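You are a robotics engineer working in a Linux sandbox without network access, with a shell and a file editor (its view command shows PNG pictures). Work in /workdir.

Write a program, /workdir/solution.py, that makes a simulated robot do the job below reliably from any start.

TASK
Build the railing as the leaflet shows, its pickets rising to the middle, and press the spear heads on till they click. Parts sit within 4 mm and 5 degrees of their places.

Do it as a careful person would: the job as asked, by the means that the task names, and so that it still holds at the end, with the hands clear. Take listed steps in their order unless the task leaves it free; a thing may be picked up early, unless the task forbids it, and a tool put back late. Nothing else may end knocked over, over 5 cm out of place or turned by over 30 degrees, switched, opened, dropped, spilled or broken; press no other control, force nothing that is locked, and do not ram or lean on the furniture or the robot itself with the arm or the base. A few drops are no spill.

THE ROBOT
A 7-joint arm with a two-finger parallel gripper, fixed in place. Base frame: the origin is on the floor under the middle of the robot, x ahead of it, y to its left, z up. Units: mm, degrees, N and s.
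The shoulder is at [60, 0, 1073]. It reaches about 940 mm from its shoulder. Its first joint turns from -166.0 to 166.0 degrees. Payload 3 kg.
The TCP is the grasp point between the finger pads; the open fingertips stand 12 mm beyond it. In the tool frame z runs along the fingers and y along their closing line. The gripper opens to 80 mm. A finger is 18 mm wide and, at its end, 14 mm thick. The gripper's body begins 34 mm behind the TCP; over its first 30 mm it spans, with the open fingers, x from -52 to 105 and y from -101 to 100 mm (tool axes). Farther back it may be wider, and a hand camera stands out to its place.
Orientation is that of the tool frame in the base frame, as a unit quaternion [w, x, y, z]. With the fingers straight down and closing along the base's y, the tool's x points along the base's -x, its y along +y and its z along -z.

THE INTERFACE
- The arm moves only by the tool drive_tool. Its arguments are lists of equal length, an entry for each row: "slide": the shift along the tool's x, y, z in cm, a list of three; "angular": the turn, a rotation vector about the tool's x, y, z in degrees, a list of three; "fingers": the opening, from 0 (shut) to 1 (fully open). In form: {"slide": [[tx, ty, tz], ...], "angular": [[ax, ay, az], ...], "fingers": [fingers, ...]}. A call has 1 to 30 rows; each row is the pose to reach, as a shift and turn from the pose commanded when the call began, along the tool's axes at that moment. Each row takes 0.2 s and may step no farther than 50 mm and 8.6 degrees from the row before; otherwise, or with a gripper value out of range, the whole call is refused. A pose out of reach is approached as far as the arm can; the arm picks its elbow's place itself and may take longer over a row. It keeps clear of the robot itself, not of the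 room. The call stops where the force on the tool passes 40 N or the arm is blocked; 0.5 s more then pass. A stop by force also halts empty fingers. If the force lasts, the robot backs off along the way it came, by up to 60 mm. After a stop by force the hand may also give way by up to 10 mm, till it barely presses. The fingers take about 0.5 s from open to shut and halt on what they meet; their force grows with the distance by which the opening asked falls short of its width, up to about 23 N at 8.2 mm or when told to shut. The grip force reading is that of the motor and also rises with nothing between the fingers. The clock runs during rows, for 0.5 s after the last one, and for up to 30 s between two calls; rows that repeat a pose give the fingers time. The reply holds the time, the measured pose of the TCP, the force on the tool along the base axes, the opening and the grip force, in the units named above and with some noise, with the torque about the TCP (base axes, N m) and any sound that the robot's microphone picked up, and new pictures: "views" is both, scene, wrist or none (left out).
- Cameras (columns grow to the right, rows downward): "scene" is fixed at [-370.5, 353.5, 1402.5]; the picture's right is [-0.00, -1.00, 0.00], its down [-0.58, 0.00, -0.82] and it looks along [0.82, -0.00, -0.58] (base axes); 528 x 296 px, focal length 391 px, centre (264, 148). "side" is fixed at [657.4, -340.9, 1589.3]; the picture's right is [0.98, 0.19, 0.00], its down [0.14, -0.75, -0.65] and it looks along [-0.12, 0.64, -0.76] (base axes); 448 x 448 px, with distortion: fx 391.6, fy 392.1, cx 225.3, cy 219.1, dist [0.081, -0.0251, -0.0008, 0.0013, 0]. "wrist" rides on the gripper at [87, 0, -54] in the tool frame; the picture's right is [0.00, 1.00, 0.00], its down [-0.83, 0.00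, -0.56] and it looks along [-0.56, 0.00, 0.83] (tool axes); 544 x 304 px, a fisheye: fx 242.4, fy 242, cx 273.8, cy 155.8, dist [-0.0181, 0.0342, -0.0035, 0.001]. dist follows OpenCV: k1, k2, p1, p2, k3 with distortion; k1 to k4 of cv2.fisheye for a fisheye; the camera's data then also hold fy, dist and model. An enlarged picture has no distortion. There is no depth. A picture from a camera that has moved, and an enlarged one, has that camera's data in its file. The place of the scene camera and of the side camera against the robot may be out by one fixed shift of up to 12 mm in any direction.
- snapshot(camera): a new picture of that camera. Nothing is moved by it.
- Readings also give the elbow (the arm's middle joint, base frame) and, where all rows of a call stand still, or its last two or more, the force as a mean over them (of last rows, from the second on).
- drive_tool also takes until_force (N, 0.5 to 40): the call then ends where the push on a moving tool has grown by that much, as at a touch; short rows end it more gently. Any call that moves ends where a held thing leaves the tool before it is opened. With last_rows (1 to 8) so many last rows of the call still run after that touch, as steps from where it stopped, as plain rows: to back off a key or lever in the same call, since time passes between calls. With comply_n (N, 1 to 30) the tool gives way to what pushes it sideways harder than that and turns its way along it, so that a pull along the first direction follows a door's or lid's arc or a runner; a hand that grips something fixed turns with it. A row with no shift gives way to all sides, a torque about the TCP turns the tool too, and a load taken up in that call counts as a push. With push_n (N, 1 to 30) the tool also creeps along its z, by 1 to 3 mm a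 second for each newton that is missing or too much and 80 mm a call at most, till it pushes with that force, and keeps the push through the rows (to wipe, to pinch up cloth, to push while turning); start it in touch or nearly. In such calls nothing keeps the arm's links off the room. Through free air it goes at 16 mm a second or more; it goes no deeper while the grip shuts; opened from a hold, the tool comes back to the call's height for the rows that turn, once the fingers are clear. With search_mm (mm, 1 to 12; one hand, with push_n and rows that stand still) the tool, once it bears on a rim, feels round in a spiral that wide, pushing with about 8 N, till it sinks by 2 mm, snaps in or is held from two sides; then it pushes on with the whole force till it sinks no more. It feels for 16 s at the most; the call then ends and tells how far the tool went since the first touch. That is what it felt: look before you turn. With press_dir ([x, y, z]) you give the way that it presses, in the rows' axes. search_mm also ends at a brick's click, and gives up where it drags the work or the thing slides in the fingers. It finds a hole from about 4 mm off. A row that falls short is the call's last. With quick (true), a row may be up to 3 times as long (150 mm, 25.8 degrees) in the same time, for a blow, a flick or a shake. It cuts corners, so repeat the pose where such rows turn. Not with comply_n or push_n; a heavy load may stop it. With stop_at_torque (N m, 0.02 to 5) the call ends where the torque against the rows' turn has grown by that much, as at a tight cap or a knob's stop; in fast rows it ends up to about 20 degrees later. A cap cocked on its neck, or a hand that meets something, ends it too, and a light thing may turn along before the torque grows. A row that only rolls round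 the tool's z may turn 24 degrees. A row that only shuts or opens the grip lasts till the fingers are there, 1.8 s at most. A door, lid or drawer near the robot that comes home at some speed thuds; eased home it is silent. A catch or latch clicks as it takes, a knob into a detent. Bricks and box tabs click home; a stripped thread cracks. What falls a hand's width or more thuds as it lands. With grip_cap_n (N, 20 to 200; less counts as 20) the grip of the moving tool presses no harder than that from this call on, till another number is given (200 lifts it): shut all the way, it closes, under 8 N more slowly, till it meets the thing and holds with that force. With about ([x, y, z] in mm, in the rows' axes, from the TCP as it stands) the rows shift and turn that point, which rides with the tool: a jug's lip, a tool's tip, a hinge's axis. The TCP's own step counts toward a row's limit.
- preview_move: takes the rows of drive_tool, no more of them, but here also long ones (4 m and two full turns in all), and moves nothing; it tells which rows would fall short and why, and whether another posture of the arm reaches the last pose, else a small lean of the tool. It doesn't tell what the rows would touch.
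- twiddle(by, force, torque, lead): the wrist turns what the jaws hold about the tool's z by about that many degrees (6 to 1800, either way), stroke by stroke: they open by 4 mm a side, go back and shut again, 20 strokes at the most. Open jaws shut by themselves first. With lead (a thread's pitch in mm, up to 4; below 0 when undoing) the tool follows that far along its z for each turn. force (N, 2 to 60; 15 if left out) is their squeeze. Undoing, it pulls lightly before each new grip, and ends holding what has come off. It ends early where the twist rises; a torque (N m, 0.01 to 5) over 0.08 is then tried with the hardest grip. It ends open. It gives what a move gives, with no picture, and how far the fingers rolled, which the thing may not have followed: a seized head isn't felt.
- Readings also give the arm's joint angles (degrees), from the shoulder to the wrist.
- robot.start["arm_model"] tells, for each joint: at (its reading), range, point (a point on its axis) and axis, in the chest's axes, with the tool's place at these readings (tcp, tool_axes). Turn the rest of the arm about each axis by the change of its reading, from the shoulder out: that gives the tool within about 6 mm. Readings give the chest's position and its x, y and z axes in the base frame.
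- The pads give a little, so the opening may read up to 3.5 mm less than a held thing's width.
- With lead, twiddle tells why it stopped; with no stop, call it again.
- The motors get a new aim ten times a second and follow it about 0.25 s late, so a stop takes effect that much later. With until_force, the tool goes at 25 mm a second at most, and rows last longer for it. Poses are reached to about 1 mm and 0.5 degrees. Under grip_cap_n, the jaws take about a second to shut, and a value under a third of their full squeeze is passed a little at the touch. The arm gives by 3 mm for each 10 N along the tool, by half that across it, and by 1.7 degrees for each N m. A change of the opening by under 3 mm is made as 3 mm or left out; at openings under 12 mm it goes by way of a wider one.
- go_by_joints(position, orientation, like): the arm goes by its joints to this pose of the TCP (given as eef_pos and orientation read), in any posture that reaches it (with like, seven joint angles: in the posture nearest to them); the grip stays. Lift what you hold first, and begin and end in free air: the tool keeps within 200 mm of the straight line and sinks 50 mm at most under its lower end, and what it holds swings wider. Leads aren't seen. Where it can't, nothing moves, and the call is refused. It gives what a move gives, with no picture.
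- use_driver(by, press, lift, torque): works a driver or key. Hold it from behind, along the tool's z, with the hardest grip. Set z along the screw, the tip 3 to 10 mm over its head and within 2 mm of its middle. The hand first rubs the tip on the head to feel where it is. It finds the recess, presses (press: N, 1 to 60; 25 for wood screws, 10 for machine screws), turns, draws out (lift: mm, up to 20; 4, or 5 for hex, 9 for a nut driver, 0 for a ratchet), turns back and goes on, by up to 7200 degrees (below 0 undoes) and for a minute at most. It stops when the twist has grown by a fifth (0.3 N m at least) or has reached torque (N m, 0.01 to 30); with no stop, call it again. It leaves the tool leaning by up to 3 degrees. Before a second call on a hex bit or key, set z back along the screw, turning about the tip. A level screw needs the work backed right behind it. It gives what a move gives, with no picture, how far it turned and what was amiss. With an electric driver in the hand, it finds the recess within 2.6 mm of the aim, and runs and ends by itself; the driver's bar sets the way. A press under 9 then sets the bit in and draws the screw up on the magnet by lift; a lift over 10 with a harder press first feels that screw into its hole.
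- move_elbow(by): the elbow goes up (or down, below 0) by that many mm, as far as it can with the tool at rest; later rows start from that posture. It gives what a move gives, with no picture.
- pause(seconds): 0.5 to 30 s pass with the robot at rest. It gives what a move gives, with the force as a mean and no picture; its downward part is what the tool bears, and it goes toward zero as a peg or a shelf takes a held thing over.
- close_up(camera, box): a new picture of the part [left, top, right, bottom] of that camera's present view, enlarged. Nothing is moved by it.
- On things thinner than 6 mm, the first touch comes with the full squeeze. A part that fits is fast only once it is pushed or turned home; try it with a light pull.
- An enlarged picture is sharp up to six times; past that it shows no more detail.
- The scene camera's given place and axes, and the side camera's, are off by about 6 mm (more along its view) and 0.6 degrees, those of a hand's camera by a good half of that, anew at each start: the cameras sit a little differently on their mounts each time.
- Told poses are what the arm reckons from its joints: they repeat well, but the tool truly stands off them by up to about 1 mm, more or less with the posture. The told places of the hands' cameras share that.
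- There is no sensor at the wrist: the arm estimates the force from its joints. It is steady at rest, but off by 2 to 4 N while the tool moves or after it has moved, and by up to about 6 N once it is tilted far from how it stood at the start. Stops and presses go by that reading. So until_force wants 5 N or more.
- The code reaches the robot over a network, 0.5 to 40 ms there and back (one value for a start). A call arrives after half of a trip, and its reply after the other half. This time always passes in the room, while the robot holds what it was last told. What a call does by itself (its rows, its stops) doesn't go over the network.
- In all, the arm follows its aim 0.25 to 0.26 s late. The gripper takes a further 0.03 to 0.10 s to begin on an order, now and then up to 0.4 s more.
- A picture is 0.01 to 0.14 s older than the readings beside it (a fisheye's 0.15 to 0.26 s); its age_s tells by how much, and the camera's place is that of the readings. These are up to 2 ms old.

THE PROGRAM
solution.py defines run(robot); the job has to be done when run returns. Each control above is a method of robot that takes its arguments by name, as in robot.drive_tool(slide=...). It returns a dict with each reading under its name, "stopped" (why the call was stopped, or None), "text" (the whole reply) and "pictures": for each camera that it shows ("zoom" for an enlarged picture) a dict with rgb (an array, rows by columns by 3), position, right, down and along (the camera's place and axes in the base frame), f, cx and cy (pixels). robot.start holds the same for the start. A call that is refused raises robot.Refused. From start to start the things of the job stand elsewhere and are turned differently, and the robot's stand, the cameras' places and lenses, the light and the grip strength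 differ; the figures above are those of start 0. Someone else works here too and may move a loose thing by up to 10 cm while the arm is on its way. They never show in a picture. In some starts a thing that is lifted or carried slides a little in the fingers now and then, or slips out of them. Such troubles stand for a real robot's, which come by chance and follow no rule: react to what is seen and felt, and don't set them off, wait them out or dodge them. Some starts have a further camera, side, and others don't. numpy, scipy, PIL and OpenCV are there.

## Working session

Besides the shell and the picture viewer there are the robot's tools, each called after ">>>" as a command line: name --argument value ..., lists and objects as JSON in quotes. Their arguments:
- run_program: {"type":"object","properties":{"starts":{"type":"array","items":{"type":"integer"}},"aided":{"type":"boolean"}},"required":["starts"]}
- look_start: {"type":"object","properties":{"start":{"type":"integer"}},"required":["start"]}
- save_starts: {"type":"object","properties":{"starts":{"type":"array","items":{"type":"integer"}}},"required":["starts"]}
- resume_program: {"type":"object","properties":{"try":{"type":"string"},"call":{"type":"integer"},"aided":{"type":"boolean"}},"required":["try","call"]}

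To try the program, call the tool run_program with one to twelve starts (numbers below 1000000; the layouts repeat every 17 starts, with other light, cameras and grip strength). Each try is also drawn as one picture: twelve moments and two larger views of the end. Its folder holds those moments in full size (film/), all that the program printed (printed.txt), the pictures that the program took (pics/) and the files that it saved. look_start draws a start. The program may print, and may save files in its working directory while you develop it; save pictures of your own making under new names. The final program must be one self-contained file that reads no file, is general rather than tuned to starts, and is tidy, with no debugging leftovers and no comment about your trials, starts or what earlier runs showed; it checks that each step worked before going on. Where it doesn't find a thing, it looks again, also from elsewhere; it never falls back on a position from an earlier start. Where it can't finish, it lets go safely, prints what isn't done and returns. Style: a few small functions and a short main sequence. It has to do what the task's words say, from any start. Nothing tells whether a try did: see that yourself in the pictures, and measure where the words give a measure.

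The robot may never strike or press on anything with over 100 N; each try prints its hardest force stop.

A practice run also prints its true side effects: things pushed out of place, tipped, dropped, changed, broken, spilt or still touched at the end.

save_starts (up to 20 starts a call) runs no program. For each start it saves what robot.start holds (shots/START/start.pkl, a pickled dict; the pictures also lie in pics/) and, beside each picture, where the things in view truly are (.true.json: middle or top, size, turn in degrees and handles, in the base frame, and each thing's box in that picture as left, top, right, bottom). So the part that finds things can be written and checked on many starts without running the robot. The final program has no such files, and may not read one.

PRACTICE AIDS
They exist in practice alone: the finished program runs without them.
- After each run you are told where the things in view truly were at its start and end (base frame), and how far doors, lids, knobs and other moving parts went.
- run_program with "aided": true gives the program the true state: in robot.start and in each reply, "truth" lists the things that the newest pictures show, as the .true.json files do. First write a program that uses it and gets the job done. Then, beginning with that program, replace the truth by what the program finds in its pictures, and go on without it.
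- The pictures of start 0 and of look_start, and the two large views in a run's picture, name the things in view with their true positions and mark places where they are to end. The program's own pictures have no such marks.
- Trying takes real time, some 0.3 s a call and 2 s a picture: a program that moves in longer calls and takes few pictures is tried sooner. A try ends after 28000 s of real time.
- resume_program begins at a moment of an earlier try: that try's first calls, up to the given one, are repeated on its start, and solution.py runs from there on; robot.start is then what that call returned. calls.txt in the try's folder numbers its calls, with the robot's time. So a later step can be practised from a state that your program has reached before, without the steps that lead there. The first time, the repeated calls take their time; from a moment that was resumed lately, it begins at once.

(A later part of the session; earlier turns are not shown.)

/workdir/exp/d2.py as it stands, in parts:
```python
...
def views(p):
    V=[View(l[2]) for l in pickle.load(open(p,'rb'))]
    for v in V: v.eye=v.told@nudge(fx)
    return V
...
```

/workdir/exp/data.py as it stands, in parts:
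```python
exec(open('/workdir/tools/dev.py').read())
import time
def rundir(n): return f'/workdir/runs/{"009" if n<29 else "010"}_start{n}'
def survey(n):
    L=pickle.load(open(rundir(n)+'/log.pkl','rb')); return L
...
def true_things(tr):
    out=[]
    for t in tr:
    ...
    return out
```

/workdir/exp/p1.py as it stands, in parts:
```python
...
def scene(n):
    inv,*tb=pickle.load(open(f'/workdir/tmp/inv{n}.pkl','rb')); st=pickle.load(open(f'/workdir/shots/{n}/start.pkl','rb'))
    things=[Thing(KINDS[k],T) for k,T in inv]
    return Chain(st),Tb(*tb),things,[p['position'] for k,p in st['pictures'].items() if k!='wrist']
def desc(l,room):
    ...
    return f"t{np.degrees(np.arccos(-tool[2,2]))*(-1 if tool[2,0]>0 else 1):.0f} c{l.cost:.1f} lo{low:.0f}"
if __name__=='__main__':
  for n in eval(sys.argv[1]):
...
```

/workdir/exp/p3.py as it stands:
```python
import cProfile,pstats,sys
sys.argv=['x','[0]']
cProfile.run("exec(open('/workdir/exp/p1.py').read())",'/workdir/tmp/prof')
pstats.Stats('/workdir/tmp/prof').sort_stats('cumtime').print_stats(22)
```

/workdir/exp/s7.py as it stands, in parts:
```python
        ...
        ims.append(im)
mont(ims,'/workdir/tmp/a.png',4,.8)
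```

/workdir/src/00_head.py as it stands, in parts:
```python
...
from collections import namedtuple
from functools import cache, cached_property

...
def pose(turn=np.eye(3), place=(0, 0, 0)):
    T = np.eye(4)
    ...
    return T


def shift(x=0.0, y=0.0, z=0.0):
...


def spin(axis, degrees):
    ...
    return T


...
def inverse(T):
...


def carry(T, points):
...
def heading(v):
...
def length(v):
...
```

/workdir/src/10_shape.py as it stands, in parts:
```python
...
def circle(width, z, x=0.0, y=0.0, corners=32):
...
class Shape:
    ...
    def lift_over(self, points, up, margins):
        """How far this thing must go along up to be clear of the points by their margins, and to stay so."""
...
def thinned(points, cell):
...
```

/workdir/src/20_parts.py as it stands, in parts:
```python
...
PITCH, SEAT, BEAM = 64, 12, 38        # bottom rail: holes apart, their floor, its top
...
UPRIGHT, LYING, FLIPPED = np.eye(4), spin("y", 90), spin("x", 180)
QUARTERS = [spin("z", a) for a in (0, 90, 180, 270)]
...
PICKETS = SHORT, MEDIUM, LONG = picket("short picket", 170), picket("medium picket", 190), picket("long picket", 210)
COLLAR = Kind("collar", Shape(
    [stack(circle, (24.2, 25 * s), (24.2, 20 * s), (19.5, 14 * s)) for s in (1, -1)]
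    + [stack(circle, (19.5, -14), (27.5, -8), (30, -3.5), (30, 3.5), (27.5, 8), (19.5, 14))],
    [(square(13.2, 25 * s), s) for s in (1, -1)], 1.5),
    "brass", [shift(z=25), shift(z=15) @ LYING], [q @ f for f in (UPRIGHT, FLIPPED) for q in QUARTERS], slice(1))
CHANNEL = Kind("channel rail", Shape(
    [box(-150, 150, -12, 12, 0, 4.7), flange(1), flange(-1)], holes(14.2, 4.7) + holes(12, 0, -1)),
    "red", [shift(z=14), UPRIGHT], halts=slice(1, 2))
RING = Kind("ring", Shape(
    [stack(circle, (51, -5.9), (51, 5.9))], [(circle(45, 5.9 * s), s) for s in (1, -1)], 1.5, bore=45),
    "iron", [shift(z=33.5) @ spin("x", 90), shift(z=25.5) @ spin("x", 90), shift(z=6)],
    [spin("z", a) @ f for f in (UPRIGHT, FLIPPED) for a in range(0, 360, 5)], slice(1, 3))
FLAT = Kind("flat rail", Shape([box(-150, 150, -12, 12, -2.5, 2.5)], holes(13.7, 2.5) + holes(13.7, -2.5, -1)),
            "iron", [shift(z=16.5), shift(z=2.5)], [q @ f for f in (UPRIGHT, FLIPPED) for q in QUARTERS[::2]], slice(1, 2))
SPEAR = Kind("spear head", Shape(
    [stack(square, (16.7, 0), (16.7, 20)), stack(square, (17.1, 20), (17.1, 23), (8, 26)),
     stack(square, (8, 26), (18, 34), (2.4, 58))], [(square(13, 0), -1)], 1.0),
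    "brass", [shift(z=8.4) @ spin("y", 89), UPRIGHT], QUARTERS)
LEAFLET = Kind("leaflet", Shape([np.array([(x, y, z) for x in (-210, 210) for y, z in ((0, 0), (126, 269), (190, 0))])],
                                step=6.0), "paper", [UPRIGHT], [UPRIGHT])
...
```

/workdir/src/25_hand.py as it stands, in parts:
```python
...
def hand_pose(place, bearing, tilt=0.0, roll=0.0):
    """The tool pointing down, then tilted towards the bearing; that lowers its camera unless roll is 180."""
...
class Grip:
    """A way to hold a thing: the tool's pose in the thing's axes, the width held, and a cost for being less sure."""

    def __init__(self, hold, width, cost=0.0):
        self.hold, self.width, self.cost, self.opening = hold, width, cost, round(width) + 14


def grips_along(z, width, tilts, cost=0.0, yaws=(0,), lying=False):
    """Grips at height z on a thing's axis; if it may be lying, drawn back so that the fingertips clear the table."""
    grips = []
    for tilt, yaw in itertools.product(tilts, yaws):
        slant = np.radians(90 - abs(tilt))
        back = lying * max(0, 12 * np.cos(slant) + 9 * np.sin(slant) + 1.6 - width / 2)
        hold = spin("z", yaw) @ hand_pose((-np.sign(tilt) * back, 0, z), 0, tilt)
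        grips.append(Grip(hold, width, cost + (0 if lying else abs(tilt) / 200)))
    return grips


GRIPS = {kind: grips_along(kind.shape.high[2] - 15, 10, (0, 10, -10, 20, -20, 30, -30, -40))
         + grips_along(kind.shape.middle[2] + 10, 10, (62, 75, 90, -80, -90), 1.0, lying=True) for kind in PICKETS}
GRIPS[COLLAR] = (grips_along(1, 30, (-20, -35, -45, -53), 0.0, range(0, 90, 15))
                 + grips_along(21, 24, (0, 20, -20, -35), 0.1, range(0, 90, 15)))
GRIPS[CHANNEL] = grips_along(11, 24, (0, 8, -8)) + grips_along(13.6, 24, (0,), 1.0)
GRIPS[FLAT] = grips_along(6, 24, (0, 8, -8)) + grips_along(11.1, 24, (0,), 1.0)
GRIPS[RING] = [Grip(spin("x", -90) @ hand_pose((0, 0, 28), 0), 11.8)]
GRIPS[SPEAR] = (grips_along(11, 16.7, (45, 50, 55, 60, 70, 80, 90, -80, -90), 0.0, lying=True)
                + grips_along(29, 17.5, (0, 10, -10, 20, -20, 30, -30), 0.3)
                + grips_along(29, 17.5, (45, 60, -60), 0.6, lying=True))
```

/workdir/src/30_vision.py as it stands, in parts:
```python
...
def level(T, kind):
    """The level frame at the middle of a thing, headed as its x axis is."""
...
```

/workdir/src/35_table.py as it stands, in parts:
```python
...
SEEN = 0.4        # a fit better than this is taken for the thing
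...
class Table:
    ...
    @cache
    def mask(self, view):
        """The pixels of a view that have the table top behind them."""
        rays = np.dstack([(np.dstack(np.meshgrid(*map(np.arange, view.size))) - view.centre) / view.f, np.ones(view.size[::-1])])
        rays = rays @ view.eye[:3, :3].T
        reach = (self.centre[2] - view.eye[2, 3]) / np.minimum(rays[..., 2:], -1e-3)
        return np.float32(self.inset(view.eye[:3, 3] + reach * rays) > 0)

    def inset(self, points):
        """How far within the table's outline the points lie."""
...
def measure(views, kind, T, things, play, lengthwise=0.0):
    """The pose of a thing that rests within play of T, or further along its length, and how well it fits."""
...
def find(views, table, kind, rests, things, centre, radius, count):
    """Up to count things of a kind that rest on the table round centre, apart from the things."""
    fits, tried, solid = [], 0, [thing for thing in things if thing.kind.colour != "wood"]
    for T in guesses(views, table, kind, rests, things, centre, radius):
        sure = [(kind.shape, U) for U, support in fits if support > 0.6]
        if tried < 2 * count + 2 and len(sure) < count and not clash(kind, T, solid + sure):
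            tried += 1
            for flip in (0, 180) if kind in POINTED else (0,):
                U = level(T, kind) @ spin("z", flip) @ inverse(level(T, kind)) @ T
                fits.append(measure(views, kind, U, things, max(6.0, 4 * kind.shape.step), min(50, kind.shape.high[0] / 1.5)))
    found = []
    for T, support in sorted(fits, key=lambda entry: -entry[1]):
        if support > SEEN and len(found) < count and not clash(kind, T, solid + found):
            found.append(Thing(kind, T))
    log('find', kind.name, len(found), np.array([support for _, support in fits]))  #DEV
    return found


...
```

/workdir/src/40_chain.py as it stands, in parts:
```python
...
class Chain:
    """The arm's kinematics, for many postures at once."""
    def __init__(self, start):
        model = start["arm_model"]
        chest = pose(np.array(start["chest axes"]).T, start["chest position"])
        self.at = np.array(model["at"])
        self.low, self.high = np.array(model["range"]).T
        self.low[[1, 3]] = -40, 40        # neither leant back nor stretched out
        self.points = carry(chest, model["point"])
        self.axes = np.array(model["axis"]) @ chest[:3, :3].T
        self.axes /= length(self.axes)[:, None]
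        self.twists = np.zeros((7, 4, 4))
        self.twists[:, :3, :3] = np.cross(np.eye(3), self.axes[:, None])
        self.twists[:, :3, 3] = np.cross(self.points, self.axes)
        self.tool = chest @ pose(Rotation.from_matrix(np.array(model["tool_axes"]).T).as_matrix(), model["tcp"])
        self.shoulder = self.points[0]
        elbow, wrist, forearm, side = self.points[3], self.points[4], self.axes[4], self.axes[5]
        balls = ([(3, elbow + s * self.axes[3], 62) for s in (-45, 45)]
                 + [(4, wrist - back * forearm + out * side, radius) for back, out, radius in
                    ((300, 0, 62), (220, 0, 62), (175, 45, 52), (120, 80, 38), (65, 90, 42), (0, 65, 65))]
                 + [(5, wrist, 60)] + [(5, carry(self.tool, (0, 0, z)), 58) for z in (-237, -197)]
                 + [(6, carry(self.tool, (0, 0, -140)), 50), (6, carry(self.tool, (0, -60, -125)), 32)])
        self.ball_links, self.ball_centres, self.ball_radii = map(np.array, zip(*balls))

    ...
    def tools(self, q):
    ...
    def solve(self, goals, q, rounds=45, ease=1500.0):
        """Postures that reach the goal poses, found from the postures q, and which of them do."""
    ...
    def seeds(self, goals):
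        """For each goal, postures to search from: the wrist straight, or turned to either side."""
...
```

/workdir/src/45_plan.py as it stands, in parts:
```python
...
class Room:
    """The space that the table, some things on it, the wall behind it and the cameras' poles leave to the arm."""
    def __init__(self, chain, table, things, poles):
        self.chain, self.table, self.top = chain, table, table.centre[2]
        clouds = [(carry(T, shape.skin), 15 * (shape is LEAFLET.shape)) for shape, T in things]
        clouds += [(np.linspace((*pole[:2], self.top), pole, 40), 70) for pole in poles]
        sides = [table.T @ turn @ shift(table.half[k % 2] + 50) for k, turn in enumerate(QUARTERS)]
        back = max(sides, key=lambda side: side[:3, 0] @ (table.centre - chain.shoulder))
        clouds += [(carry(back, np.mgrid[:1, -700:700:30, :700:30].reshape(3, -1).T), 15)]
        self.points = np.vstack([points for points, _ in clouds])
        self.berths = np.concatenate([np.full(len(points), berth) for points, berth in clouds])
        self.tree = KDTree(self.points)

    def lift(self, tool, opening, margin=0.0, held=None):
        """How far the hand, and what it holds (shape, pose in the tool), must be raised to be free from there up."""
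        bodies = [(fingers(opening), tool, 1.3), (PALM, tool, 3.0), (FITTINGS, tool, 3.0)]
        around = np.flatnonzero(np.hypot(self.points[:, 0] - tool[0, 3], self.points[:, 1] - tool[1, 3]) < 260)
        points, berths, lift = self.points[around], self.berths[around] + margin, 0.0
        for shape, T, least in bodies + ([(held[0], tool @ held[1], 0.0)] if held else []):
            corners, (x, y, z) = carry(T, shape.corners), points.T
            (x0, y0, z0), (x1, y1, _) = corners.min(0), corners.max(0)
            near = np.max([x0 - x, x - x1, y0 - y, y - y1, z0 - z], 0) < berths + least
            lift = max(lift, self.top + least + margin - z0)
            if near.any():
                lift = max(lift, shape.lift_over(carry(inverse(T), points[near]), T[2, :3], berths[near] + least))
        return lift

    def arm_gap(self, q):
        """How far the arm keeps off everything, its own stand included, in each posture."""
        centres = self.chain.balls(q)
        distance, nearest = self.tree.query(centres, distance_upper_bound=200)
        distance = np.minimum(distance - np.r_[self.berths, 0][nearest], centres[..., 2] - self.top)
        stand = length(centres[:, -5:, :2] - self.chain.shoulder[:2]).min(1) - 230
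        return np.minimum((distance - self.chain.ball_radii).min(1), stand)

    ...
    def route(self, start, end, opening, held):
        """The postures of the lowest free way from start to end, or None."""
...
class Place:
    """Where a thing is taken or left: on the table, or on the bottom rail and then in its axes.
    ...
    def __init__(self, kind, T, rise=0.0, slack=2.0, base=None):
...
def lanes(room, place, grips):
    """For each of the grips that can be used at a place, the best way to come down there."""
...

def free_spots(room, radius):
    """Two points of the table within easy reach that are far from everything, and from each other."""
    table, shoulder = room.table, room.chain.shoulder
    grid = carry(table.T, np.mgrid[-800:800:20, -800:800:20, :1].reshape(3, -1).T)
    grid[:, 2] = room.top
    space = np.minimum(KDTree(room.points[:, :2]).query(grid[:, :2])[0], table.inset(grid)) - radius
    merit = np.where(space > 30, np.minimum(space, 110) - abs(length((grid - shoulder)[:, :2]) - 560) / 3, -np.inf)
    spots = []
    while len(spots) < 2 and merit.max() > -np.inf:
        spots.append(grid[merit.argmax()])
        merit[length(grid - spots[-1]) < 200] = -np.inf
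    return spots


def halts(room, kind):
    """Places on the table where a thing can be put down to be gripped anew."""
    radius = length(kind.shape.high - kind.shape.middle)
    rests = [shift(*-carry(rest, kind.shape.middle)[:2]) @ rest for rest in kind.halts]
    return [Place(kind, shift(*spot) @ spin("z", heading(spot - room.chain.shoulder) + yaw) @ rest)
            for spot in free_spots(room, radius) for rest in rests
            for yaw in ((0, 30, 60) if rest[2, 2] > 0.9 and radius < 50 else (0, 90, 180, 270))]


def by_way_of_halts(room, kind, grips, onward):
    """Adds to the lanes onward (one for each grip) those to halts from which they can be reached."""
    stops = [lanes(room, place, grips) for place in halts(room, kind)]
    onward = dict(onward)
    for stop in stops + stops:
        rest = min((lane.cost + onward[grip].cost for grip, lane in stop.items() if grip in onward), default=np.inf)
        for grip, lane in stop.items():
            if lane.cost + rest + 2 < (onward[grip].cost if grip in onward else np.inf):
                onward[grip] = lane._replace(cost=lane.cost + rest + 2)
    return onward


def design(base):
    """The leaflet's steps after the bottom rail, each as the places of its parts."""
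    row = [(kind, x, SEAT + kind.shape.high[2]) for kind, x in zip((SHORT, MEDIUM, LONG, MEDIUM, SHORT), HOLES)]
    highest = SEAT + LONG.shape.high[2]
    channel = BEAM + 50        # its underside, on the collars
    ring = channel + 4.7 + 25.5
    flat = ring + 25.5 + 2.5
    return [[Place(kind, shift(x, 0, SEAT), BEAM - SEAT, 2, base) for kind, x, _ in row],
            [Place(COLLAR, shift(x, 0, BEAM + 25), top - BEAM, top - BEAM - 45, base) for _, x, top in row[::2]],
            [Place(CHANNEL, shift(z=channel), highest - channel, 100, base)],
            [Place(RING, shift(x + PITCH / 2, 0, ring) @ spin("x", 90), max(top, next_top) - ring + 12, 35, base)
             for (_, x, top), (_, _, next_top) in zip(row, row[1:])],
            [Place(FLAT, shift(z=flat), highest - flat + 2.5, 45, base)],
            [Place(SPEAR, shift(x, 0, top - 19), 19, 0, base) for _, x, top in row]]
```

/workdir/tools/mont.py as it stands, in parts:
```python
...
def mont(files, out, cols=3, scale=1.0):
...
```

```bash
cd /workdir; export OMP_NUM_THREADS=1 OPENBLAS_NUM_THREADS=1; cat > exp/p4.py <<'E'
exec(open('/workdir/exp/p1.py').read().split("if __name__")[0])
def topmap(n):
    chain,tb,things,poles=scene(n); im=np.full((420,640,3),255,'u1')
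    A=inverse(tb.T@spin('z',0)); sides=[tb.T@t for t in QUARTERS]; F=max(sides,key=lambda s:s[:3,0]@(tb.centre-chain.shoulder)); A=inverse(F)
    px=lambda p:(np.array([320,220])-carry(A,p)[...,[1,0]]*0.55).round().astype(np.int32)
    c=carry(tb.T,np.array([(i*tb.half[0],j*tb.half[1],0) for i,j in((1,1),(1,-1),(-1,-1),(-1,1))])); cv2.polylines(im,[px(c)],True,(0,0,0))
    for r in (400,600,795,900): cv2.circle(im,tuple(px(chain.shoulder).tolist()),int(r*.55),(200,200,200))
    col={'red':(0,0,200),'iron':(60,60,60),'brass':(0,160,200),'wood':(120,170,210),'paper':(200,150,100)}
    for t in sorted(things,key=lambda t:t.kind.colour!='wood'):
        for s in t.kind.shape.solids: cv2.fillConvexPoly(im,cv2.convexHull(px(carry(t.T,s))),col[t.kind.colour])
        if t.kind is LEAFLET: cv2.polylines(im,[px(carry(t.T,[(-210,126,269),(210,126,269)]))],False,(0,0,0))
    for p in poles: cv2.circle(im,tuple(px(p).tolist()),8,(0,0,0),2)
    cv2.putText(im,str(n),(10,30),0,1,(0,0,0),2); return im
if __name__=='__main__': mont([topmap(n) for n in eval(sys.argv[1])],'/workdir/tmp/a.png',3,1)
E
rm -f tmp/a.png; python exp/p4.py "[1,2,3,4,5,10,11,12,14,15,16,6]"
```

```text
(no output)
```

View /workdir/tmp/a.png

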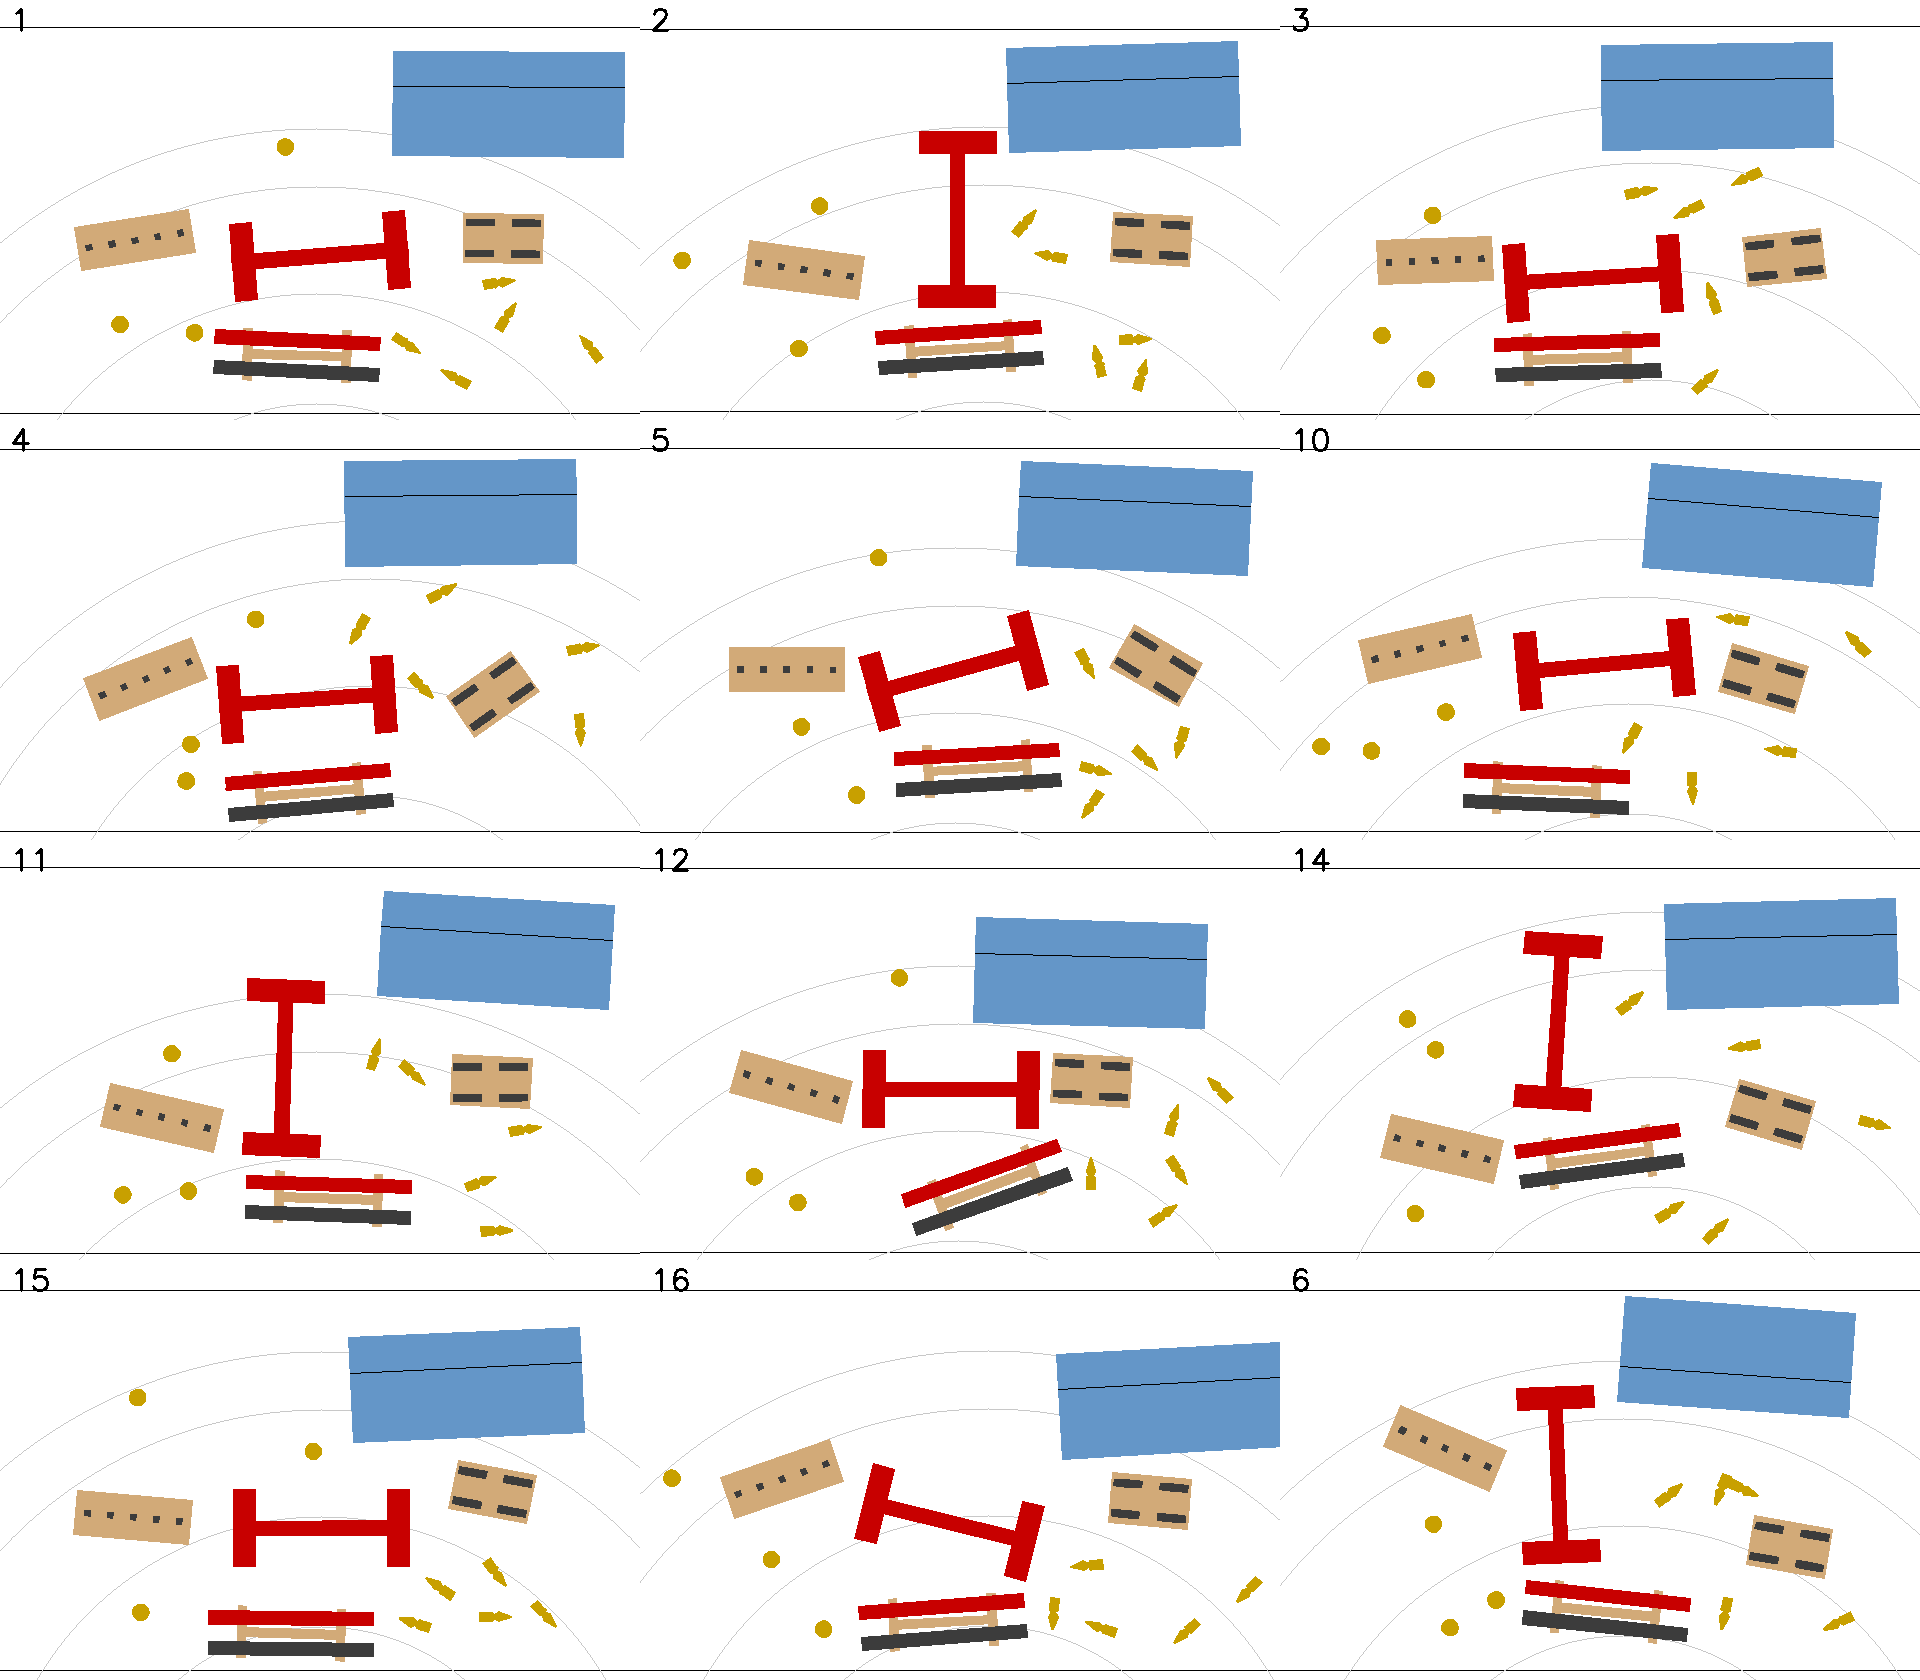

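```bash
cd /workdir; export OMP_NUM_THREADS=1 OPENBLAS_NUM_THREADS=1; python - <<'E'
p='src/25_hand.py'; s=open(p).read()
s=s[:s.index("    def __init__(self, hold, width, cost=0.0):")]+'''    def __init__(self, hold, width, cost=0.0):
        self.hold, self.width, self.cost, self.opening = hold, width, cost, round(width) + 11


def grips_at(frame, width, tilts, cost=0.0, yaws=(0,), floor=np.inf):
    """Grips at a frame's origin, from above in its axes, drawn back so that the fingertips clear a floor that far below."""
    grips = []
    for tilt, yaw in itertools.product(tilts, yaws):
        slant = np.radians(abs(tilt))
        back = max(0, 12 * np.cos(slant) + 9 * np.sin(slant) + 1.6 - floor)
        grips.append(Grip(frame @ hand_pose((0, 0, back), yaw, tilt), width, cost + abs(tilt) / 200))
    return grips


def picket_grips(kind):
    top, middle = shift(z=kind.shape.high[2] - 15), shift(z=kind.shape.middle[2] + 10) @ LYING
    return (grips_at(top, 10, (0, 10, -10, 20, -20, 30, -30)) + grips_at(top, 10, (-40, 40, 50), 0.6)
            + grips_at(middle, 10, (-28, -15, 0, 15), 1.5, BOTH_WAYS, floor=5))


def rail_grips(on_trestle, on_table):
    """on_trestle and on_table tell how far below the rail's origin the fingertips may reach there."""
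    return (grips_at(UPRIGHT, 24, (0, 8, -8), floor=on_trestle)
            + grips_at(UPRIGHT, 24, (20, -20, -35), 0.5, floor=on_trestle)
            + [grip for x in (-20, 20) for grip in grips_at(shift(x), 24, (0, 20, -20, -35), 1.5, floor=on_trestle)]
            + grips_at(UPRIGHT, 24, (0, -20), 1.0, floor=on_table))


BOTH_WAYS, EDGEWISE = (0, 180), spin("x", -90)
GRIPS = {kind: picket_grips(kind) for kind in PICKETS}
GRIPS[COLLAR] = (grips_at(shift(z=1), 30, (-20, -35, -45, -53), 0.0, range(0, 90, 15))
                 + grips_at(shift(z=26), 24, (0, 20, -20, -35), 0.1, range(0, 90, 15)))
GRIPS[CHANNEL], GRIPS[FLAT] = rail_grips(2.6, 0), rail_grips(6, 2.5)
GRIPS[RING] = (grips_at(EDGEWISE @ shift(z=28), 11.8, (0,))                                     # by its faces
               + grips_at(EDGEWISE, 51, (0, -15, -30, -45), 0.5, (90, 270))                     # across it
               + grips_at(UPRIGHT, 51, (0, -20, -45), 0.5, floor=6)
               + grips_at(shift(y=24), 3, (0, -20), 1.0, BOTH_WAYS, floor=6))                   # by its wall
GRIPS[SPEAR] = (grips_at(shift(z=11) @ LYING, 16.7, (-45, -40, -30, -20, -10, 0, 10), 0.0, BOTH_WAYS, floor=8.4)
                + grips_at(shift(z=29) @ LYING, 17.5, (-45, -30, 30), 0.6, BOTH_WAYS, floor=8.4)
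                + grips_at(shift(z=29), 17.5, (0, 10, -10, 20, -20, 30, -30), 0.3)
                + grips_at(shift(z=34), 17.5, (-25, -30, -35), 0.8)
                + grips_at(shift(z=29) @ EDGEWISE, 58, (0, -15, -30, -45), 0.8, BOTH_WAYS, floor=8.4))    # by its ends


'''
open(p,'w').write(s)
p='src/45_plan.py'; s=open(p).read()
old=s[s.index("def free_spots"):s.index("def by_way_of_halts")]
new='''def halts(room, kind):
    """Places on the table, in easy reach and far from everything, where a thing can be left to be gripped anew."""
    grid = carry(room.table.T, np.mgrid[-800:800:25, -800:800:25, :1].reshape(3, -1).T)
    grid = grid[room.table.inset(grid) > 50] * (1, 1, 0) + (0, 0, room.top)
    effort = abs(length((grid - room.chain.shoulder)[:, :2]) - 560) / 3
    clutter, places = KDTree(thinned(room.points[:, :2], 8)), []
    for rest, turn in itertools.product(kind.halts, QUARTERS):
        T = pose(room.table.T[:3, :3]) @ turn @ shift(*-carry(rest, kind.shape.middle)[:2]) @ rest
        covered = grid[:, None] + thinned(carry(T, kind.shape.skin) * (1, 1, 0), 25)
        space = np.minimum(clutter.query(covered[..., :2])[0], room.table.inset(covered)).min(1)
        merit = np.where(space > 25, np.minimum(space, 110) - effort, -np.inf)
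        for _ in range(2):
            if merit.max() > -np.inf:
                places.append(Place(kind, shift(*grid[merit.argmax()]) @ T))
                merit[length(grid - grid[merit.argmax()]) < 200] = -np.inf
    return places


'''
s=s.replace(old,new)
s=s.replace("15 * (shape is LEAFLET.shape)","10 * (shape is LEAFLET.shape)")
s=s.replace("top - BEAM, top - BEAM - 45, base)","top - BEAM, top - BEAM - 18, base)").replace("- ring + 12, 35, base)","- ring + 12, 45, base)")
open(p,'w').write(s)
p='src/35_table.py'; s=open(p).read()
s=s.replace('''                fits.append(measure(''','''                if kind is not LEAFLET or U[:2, 1] @ (U - views[0].eye)[:2, 3] > 0:        # the leaflet faces the robot
                    fits.append(measure(''')
s=s.replace("if support > SEEN and len(found) < count","if support > (0.25 if kind.colour in (\"wood\", \"paper\") else SEEN) and len(found) < count")
open(p,'w').write(s)
p='exp/p1.py'; s=open(p).read()
s=s[:s.index("if __name__")]+'''def simulate(chain,tb,things,poles,say=print):
    base=things[0]; steps=design(base); ok=True
    R=lambda *w: Room(chain,tb,[t for t in things if t not in w],poles)
    at=lambda t: Place(t.kind,t.T,30*(t.kind in PICKETS))
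    q=chain.at; ghosts=[]
    for step in steps:
        ghosts+=[(p.kind.shape,p.T) for p in step]; kind=step[0].kind
        for t in [t for t in things if t.kind is kind and kind not in PICKETS]:
            fut=Room(chain,tb,[o for o in things if o is not t and o.kind not in PICKETS]+ghosts,poles)
            if not lanes(fut,at(t),GRIPS[kind]):
                picks=lanes(R(t),at(t),GRIPS[kind]); fut=Room(chain,tb,[o for o in things]+ghosts,poles)
                plans=[(picks[g].cost+l.cost,picks[g],l) for h in halts(fut,kind) for g,l in lanes(fut,h,list(picks)).items()]
                if plans: c,a,b=min(plans,key=lambda e:e[0]); say('  stage',kind.name,desc(a,R(t)),desc(b,R(t))); t.T=b.place.T
                else: say('  cannot stage',kind.name,len(picks))
    for step in steps:
        line=''; todo=sorted(step,key=lambda p:-length(p.T[:2,3]-chain.shoulder[:2])); n=0
        while todo:
            place=todo[0]; n+=1
            kind=place.kind; puts=lanes(R(),place,GRIPS[kind]); loose=[t for t in things if t.kind is kind and not t.place]
            picks={t:lanes(R(t),at(t),list(puts)) for t in loose}
            plans=[(l.cost+puts[g].cost,t,l,puts[g]) for t in loose for g,l in picks[t].items()]
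            if not plans:
                picks={t:lanes(R(t),at(t),GRIPS[kind]) for t in loose}
                on=by_way_of_halts(R(),kind,GRIPS[kind],puts)
                plans=[(l.cost+on[g].cost,t,l,on[g]) for t in loose for g,l in picks[t].items() if g in on]
            if not plans or n>15:
                line+=f' [FAIL puts {len(puts)} picks {[len(p) for p in picks.values()]} r {[round(length(t.middle[:2]-chain.shoulder[:2])) for t in loose]}]'
                loose[0].T=place.T; loose[0].place=place; todo.pop(0); ok=False; continue
            c,t,a,b=min(plans,key=lambda e:e[0])
            w1=R().route(q,a.q,80,None); w2=R(t).route(a.q,b.q,round(a.grip.width),(kind.shape,inverse(a.hold)))
            line+=f' |g{GRIPS[kind].index(a.grip)} {desc(a,R(t))}>{desc(b,R(t))}'+('' if w1 else ' NOWAY1')+('' if w2 else ' NOWAY2'); q=b.q
            t.T=b.place.T
            if b.place is place: t.place=place; todo.pop(0)
            else: line+=' HALT'
        say(kind.name[-6:],line)
    return ok
if __name__=='__main__':
  for n in eval(sys.argv[1]):
    t0=time.time(); print('== layout',n); simulate(*scene(n),lambda *a:print(*a,flush=True)); print(round(time.time()-t0),'s')
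'''
s=s.replace("    return Chain(st),","    for t in things:\n        if t.kind is LEAFLET and t.T[:2,1]@t.T[:2,3]<0: t.T=level(t.T,LEAFLET)@spin('z',180)@inverse(level(t.T,LEAFLET))@t.T\n    return Chain(st),")
open(p,'w').write(s)
E
(python exp/p1.py "[1,2,3,4,5,6,10]" > tmp/p1.txt 2>&1 &) ; (python exp/p1.py "[11,12,14,15,16,13,7]" > tmp/p2.txt 2>&1 &); sleep 575
```

```text
(no output)
```

```bash
cd /workdir; sleep 300; cat tmp/p1.txt tmp/p2.txt | sed 's/ lo[012]\b//g; s/ c0\.[0-9]//g; s/t-0\b/t0/g' | grep -E "layout|FAIL|HALT|stage|NOWAY|Error| s$"
```

```text
== layout 1
  stage collar t-35 t-35
148 s
== layout 2
r head  |g18 t29>t-60 c4.7 HALT |g24 t-20>t-20 c1.3 |g18 t29 c1.0>t-60 c4.0 HALT |g21 t10>t10 |g11 t1>t90 |g11 t1>t90 |g7 t-19>t70
112 s
== layout 3
  stage channel rail t0 c1.2 t0 c1.1
  stage spear head t1 c1.0 t1
r head  |g10 t-1>t-90 |g8 t-11>t-100 |g1 t-44>t45 |g11 t1>t90 |g34 t-30 c1.4>t-30 c4.3 HALT |g1 t-44>t45
121 s
== layout 4
  stage spear head t-19 t-19
r head  |g10 t-1>t-90 |g10 t-1>t-90 |g11 t1>t1 c3.4 HALT |g1 t-44>t45 |g8 t-11>t-100 |g35 t-30 c1.5>t-30 c4.3 HALT |g1 t-44>t45
155 s
== layout 5
  cannot stage collar 0
collar  |g27 t0>t0 c1.3 lo62 |g25 t0>t0 c1.9 lo102 [FAIL puts 48 picks [0] r [893]]
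ring  |g0 t0>t10 lo9 |g0 t10>t10 lo29 |g3 t-15>t-16 c3.3 HALT |g0 t5>t-10 lo29 |g4 t-16>t-16 c3.0 HALT |g0 t5>t-10 lo9
== layout 11
  cannot stage ring 0
ring  |g0 t-25>t-25 c1.3 lo35 |g0 t-30>t5 c1.6 lo41 |g0 t-35>t10 lo29 |g5 t-36 c1.1>t-30 c3.1 HALT |g0 t10>t10 lo9
r head  [FAIL puts 0 picks [28, 16, 28, 13, 19] r [633, 774, 572, 797, 756]] |g18 t29>t-60 c4.1 HALT |g23 t20>t20 |g11 t1>t90 |g8 t-11>t-100 |g10 t-1>t-90
216 s
== layout 12
  stage collar t-35 c1.8 t-35
r head  |g10 t-1>t-90 |g11 t1>t90 |g3 t-39>t50 |g11 t1>t1 c3.2 HALT |g3 t-39>t50 |g34 t-30 c1.2>t-30 c4.2 HALT |g3 t-39>t50
118 s
== layout 14
r head  |g18 t29>t-60 c4.2 HALT |g24 t-20>t-20 |g3 t-39>t50 |g10 t-1>t-90 |g9 t-9>t80 |g31 t1>t1 c3.1 HALT |g10 t-1>t-90
120 s
== layout 15
r head  |g10 t-1>t-90 |g10 t-1>t-90 |g1 t-44>t45 |g1 t-44>t45 |g11 t1>t1 c3.3 HALT |g1 t-44>t45
152 s
== layout 16
```

```bash
cd /workdir; export OMP_NUM_THREADS=1 OPENBLAS_NUM_THREADS=1; cat tmp/p1.txt tmp/p2.txt | sed 's/ lo[012]\b//g; s/ c0\.[0-9]//g; s/t-0\b/t0/g' | grep -E "layout|FAIL|HALT|stage|NOWAY|Error| s$" | awk '/layout (6|10|16|13|7)$/{p=1} /layout (11)$/{p=0} p'; cat > exp/p2.py <<'E'
exec(open('/workdir/exp/p1.py').read().split("if __name__")[0])
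chain,tb,things,poles=scene(5)
t=max([t for t in things if t.kind is COLLAR],key=lambda t:length(t.middle[:2]-chain.shoulder[:2])); b=heading(t.middle-chain.shoulder)
room=Room(chain,tb,[o for o in things if o is not t],poles)
for z in (1,26):
  for tilt in (35,45,53,60,70):
    tool=hand_pose(t.middle+(0,0,z),b,tilt,180); goals=np.array([tool]*3)
    q,ok=chain.solve(goals,chain.seeds(goals[:1])[0]); print(z,tilt,round(room.lift(tool,41),1),q[0].round(),ok,room.arm_gap(q),length(chain.tools(q)[:,:3,3]-tool[:3,3]))
chain,tb,things,poles=scene(11); steps=design(things[0]); gh=[(p.kind.shape,p.T) for s in steps[:5] for p in s]
room=Room(chain,tb,[o for o in things if o.kind not in PICKETS]+gh,poles)
p=max(steps[5],key=lambda p:length(p.T[:2,3]-chain.shoulder[:2])); print(length(p.T[:2,3]-chain.shoulder[:2])); b=heading(p.T[:3,3]-things[0].T[:3,3])
for z in (29,34,40):
  for tilt in (20,25,30,35,40):
    tool=hand_pose(p.T[:3,3]+(0,0,z),b,tilt,180); goals=np.array([shift(z=u)@tool for u in (0,32,65)])
    q,ok=chain.solve(goals,chain.seeds(goals)[:,0]); print(z,tilt,round(room.lift(tool,28),1),q[0].round(),ok,room.arm_gap(q))
E
python exp/p2.py
```

```text
== layout 6
== layout 16
ring  |g0 t-10>t-10 lo9 |g0 t-5>t-10 lo29 |g1 t0>t10 c3.3 HALT |g0 t-15>t10 lo29 |g2 t-10>t10 c2.9 HALT |g0 t-15>t10 lo9
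1 35 0.0 [  54.   89.    1.   41.   -2.   26. -179.] [False False False] [-23.74 -10.27 -11.46] [116.15  61.7   88.09]
1 45 0.0 [  53.   88.    1.   41.   -3.   10. -179.] [False False False] [-21.51 -25.39 -28.85] [51.4  53.13 56.3 ]
1 53 0.0 [  54.   91.    1.   41.   -3.    0. -178.] [False False False] [-52.22 -27.63 -57.65] [55.22 81.32 60.01]
1 60 0.0 [  54.   93.   -0.   41.   -2.   -9. -178.] [False False False] [-57.04 -50.04 -72.29] [ 47.38 119.43  90.69]
1 70 10.6 [  55.   98.   -4.   41.   -0.  -16. -176.] [False False False] [-96.28  43.07 -29.53] [106.22 142.47 143.08]
26 35 0.0 [  53.   84.    2.   41.   -2.   26. -179.] [False False False] [-17.76 -31.27 -13.34] [56.14 28.15 59.54]
26 45 0.0 [  53.   83.    2.   42.   -5.   10. -177.] [ True False False] [-12.92 -50.05  11.08] [ 0.   12.14 12.99]
26 53 0.0 [  53.   85.    1.   43.   -5.   -1. -176.] [ True False False] [ -7.09 -40.75 -21.11] [ 0.   45.52 17.21]
26 60 0.0 [  54.   90.   -0.   41.   -3.   -8. -177.] [False False False] [-43.85 -52.56 -56.16] [29.77 89.27 56.04]
26 70 0.0 [  55.   98.   -3.   41.   -1.  -17. -176.] [False False False] [-91.39  30.02 -18.  ] [120.71 113.46 113.32]
894.5134448880901
29 20 0.0 [  49.   72.   -1.   41.   -1.   57. -174.] [False False False] [-18.7    3.1   20.77]
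29 25 0.0 [  49.   71.   -1.   41.   -2.   50. -173.] [False False False] [ 2.21 26.91 47.74]
29 30 0.8 [  49.   69.   -0.   41.   -4.   42. -172.] [False False False] [46.11 70.8  89.11]
29 35 6.2 [  49.   64.    0.   50.   -6.   31. -170.] [ True  True  True] [ 46.1   75.18 105.55]
29 40 11.9 [  49.   62.   -0.   56.   -9.   22. -168.] [ True  True  True] [30.56 59.98 91.66]
34 20 0.0 [  49.   72.   -1.   41.   -1.   58. -174.] [False False False] [-15.31   5.6   23.53]
34 25 0.0 [  49.   71.   -1.   41.   -2.   51. -173.] [False False False] [ 6.74 30.12 50.8 ]
34 30 0.0 [  49.   68.   -0.   41.   -4.   42. -172.] [False False False] [50.49 73.96 91.48]
34 35 1.2 [  49.   64.    0.   50.   -6.   31. -170.] [ True  True  True] [ 50.52  79.85 109.98]
34 40 6.9 [  48.   62.   -0.   57.   -9.   22. -168.] [ True  True  True] [35.03 64.72 96.53]
40 20 0.0 [  49.   71.   -1.   41.   -1.   58. -174.] [False False False] [-11.03   8.73  26.82]
40 25 0.0 [  49.   70.   -1.   41.   -2.   51. -173.] [False False False] [12.09 33.96 54.43]
40 30 0.0 [  49.   68.   -0.   41.   -4.   43. -172.] [False False False] [55.51 77.54 94.23]
40 35 0.0 [  49.   63.    0.   50.   -6.   32. -170.] [ True  True  True] [ 55.9   85.48 115.33]
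40 40 0.9 [  48.   61.    0.   57.   -9.   22. -168.] [ True  True  True] [ 40.47  70.44 102.39]
```

```bash
cd /workdir; ps aux | grep p1.py | head -3; free -m | head -2; cat tmp/p1.txt tmp/p2.txt | sed 's/ lo[012]\b//g; s/ c0\.[0-9]//g; s/t-0\b/t0/g' | grep -E "layout|FAIL|HALT|stage|NOWAY|Error| s$" | awk '/layout (6|10|16|13|7)$/{p=1} /layout (11)$/{p=0} p'
```

```text
agent     4459  0.0  0.0   4320  2684 ?        S    16:20   0:00 grep p1.py
               total        used        free      shared  buff/cache   available
Mem:            3984         477        3463          13         262        3507
== layout 6
== layout 16
ring  |g0 t-10>t-10 lo9 |g0 t-5>t-10 lo29 |g1 t0>t10 c3.3 HALT |g0 t-15>t10 lo29 |g2 t-10>t10 c2.9 HALT |g0 t-15>t10 lo9
```

```bash
cd /workdir; pkill -f p1.py; export OMP_NUM_THREADS=1 OPENBLAS_NUM_THREADS=1; python - <<'E'
p='src/45_plan.py'; s=open(p).read()
old=s[s.index("        around = np.flatnonzero(np.hypot"):s.index("    def arm_gap")]
new='''        cell = tuple(np.round(tool[:2, 3] / 50) * 50)
        if cell not in self.cells:
            around = length(self.points[:, :2] - cell) < 270
            self.cells[cell] = np.float32([*self.points[around].T, self.berths[around]])
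        lift = 0.0
        for shape, T, least in bodies + ([(held[0], tool @ held[1], 0.0)] if held else []):
            corners, keep = carry(T, shape.corners), least + margin
            (x0, y0, z0), (x1, y1, _) = (corners.min(0) - keep).tolist(), (corners.max(0) + keep).tolist()
            x, y, z, berth = self.cells[cell]
            near = self.cells[cell][:, (z + berth > z0) & (x + berth > x0) & (x - berth < x1) & (y + berth > y0) & (y - berth < y1)]
            lift = max(lift, self.top - z0)
            if near.size:
                lift = max(lift, shape.lift_over(carry(inverse(T), near[:3].T), T[2, :3], near[3] + keep))
        return lift

'''
s=s.replace(old,new)
s=s.replace("        self.tree = KDTree(self.points)\n","        self.tree, self.cells = KDTree(self.points), {}\n")
open(p,'w').write(s)
p='src/40_chain.py'; s=open(p).read()
s=s.replace("= -40, 40 ","= -40, 32 ")
open(p,'w').write(s)
p='src/35_table.py'; s=open(p).read()
s=s.replace("    @cache\n    def mask","    @lru_cache(12)\n    def mask")
open(p,'w').write(s)
p='src/00_head.py'; s=open(p).read()
s=s.replace("import cache, cached_property","import cache, cached_property, lru_cache")
open(p,'w').write(s)
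p='src/25_hand.py'; s=open(p).read()
s=s.replace('''24, (0, 20, -20, -35), 0.1, range(0, 90, 15)))''','''24, (0, 20, -20, -35), 0.1, range(0, 90, 15))
                 + [grip for yaw in range(0, 90, 15) for grip in grips_at(spin("z", yaw) @ shift(3, 0, 28), 24, (-45,), 0.6)])''')
s=s.replace("grips_at(shift(z=34), 17.5, (-25, -30, -35), 0.8)","grips_at(shift(z=36), 17.5, (-25, -30, -35), 0.8)")
open(p,'w').write(s)
E
sed -i "s/'\[0\]'/'[5]'/" exp/p3.py; (python exp/p1.py "[11]" > tmp/p2.txt 2>&1 &); python exp/p3.py | cut -c1-200 | head -32; cat tmp/p2.txt
```

```text
== layout 5
  stage collar t-45 c1.7 lo0 t-45 c0.9 lo0
picket  |g0 t-0 c0.1 lo0>t-0 c0.1 lo0 |g0 t-0 c0.1 lo0>t0 c0.1 lo0 |g2 t-10 c0.2 lo0>t-10 c0.1 lo0 |g0 t-0 c0.1 lo0>t0 c0.1 lo0 |g0 t-0 c0.1 lo0>t0 c0.1 lo0
collar  |g27 t0 c0.2 lo0>t0 c1.2 lo62 |g29 t-0 c0.2 lo0>t0 c1.9 lo102 |g25 t0 c0.2 lo0>t0 c1.2 lo62
l rail  |g0 t-0 c0.2 lo0>t0 c1.6 lo92
ring  |g0 t0 c0.1 lo0>t10 c0.3 lo9 |g0 t10 c0.1 lo0>t10 c0.6 lo29 |g0 t5 c0.6 lo0>t-10 c0.6 lo29 |g0 t20 c0.7 lo0>t-10 c0.3 lo9
t rail  |g0 t0 c0.2 lo0>t0 c0.7 lo37
r head  |g10 t-1 c0.1 lo0>t-90 c0.3 lo0 |g10 t-1 c0.1 lo0>t-90 c0.4 lo0 |g10 t-1 c0.1 lo0>t-90 c0.7 lo0 |g8 t-11 c0.1 lo0>t-100 c1.0 lo0 |g12 t9 c0.4 lo0>t-80 c0.5 lo0
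110 s
Sun Dec 27 16:22:59 2026    /workdir/tmp/prof

         8472533 function calls (8457616 primitive calls) in 111.902 seconds

   Ordered by: cumulative time
   List reduced from 2292 to 22 due to restriction <22>

   ncalls  tottime  percall  cumtime  percall filename:lineno(function)
    397/1    0.014    0.000  111.919  111.919 {built-in method builtins.exec}
        1    0.000    0.000  111.919  111.919 <string>:1(<module>)
        1    0.025    0.025  109.952  109.952 <string>:14(simulate)
       82    1.077    0.013  100.094    1.221 /workdir/src/45_plan.py:88(lanes)
    49546   21.405    0.000   63.117    0.001 /workdir/src/45_plan.py:17(lift)
      402    8.158    0.020   32.085    0.080 /workdir/src/40_chain.py:48(solve)
    99347   21.518    0.000   26.499    0.000 /workdir/src/10_shape.py:63(lift_over)
     5976    0.091    0.000   10.795    0.002 {built-in method builtins.sum}
    17928    0.193    0.000   10.704    0.001 /workdir/src/45_plan.py:96(<genexpr>)
      410    0.059    0.000   10.183    0.025 /workdir/src/45_plan.py:35(arm_gap)
    24824    9.492    0.000    9.492    0.000 {built-in method numpy._core._multiarray_umath.c_einsum}
       38    0.004    0.000    8.363    0.220 /workdir/src/45_plan.py:56(route)
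   987447    7.514    0.000    7.514    0.000 {method 'reduce' of 'numpy.ufunc' objects}
== layout 11
picket  |g5 t30 c1.0 lo1>t30 c0.9 lo0 |g3 t20 c0.2 lo0>t20 c0.2 lo0 |g1 t10 c0.2 lo0>t10 c0.1 lo0 |g0 t-0 c0.1 lo0>t-0 c0.1 lo0 |g0 t0 c0.1 lo0>t-0 c0.1 lo0
collar  |g42 t-35 c0.4 lo0>t-35 c2.5 lo109 |g24 t-0 c0.2 lo0>t-0 c2.0 lo102 |g30 t20 c0.4 lo0>t20 c1.3 lo61
l rail  |g1 t8 c0.2 lo0>t8 c1.7 lo91
ring  |g0 t-25 c0.1 lo0>t-25 c1.2 lo35 |g0 t-25 c0.2 lo0>t5 c1.4 lo41 |g0 t-35 c0.3 lo0>t10 c0.6 lo29 |g0 t-50 c0.8 lo0>t10 c0.3 lo9
t rail  |g1 t8 c0.2 lo0>t8 c0.8 lo36
r head  |g18 t29 c0.9 lo0>t-60 c5.4 lo0 HALT |g29 t-35 c1.1 lo0>t-35 c1.4 lo0 |g18 t29 c0.9 lo0>t-60 c4.0 lo0 HALT |g23 t20 c0.5 lo0>t20 c0.6 lo0 |g11 t1 c0.1 lo0>t90 c0.3 lo0 |g10 t-1 c0.4 lo0>t-90 c0.2 lo0 |g8 t-11 c0.5 lo0>t-100 c0.2 lo0
101 s
```

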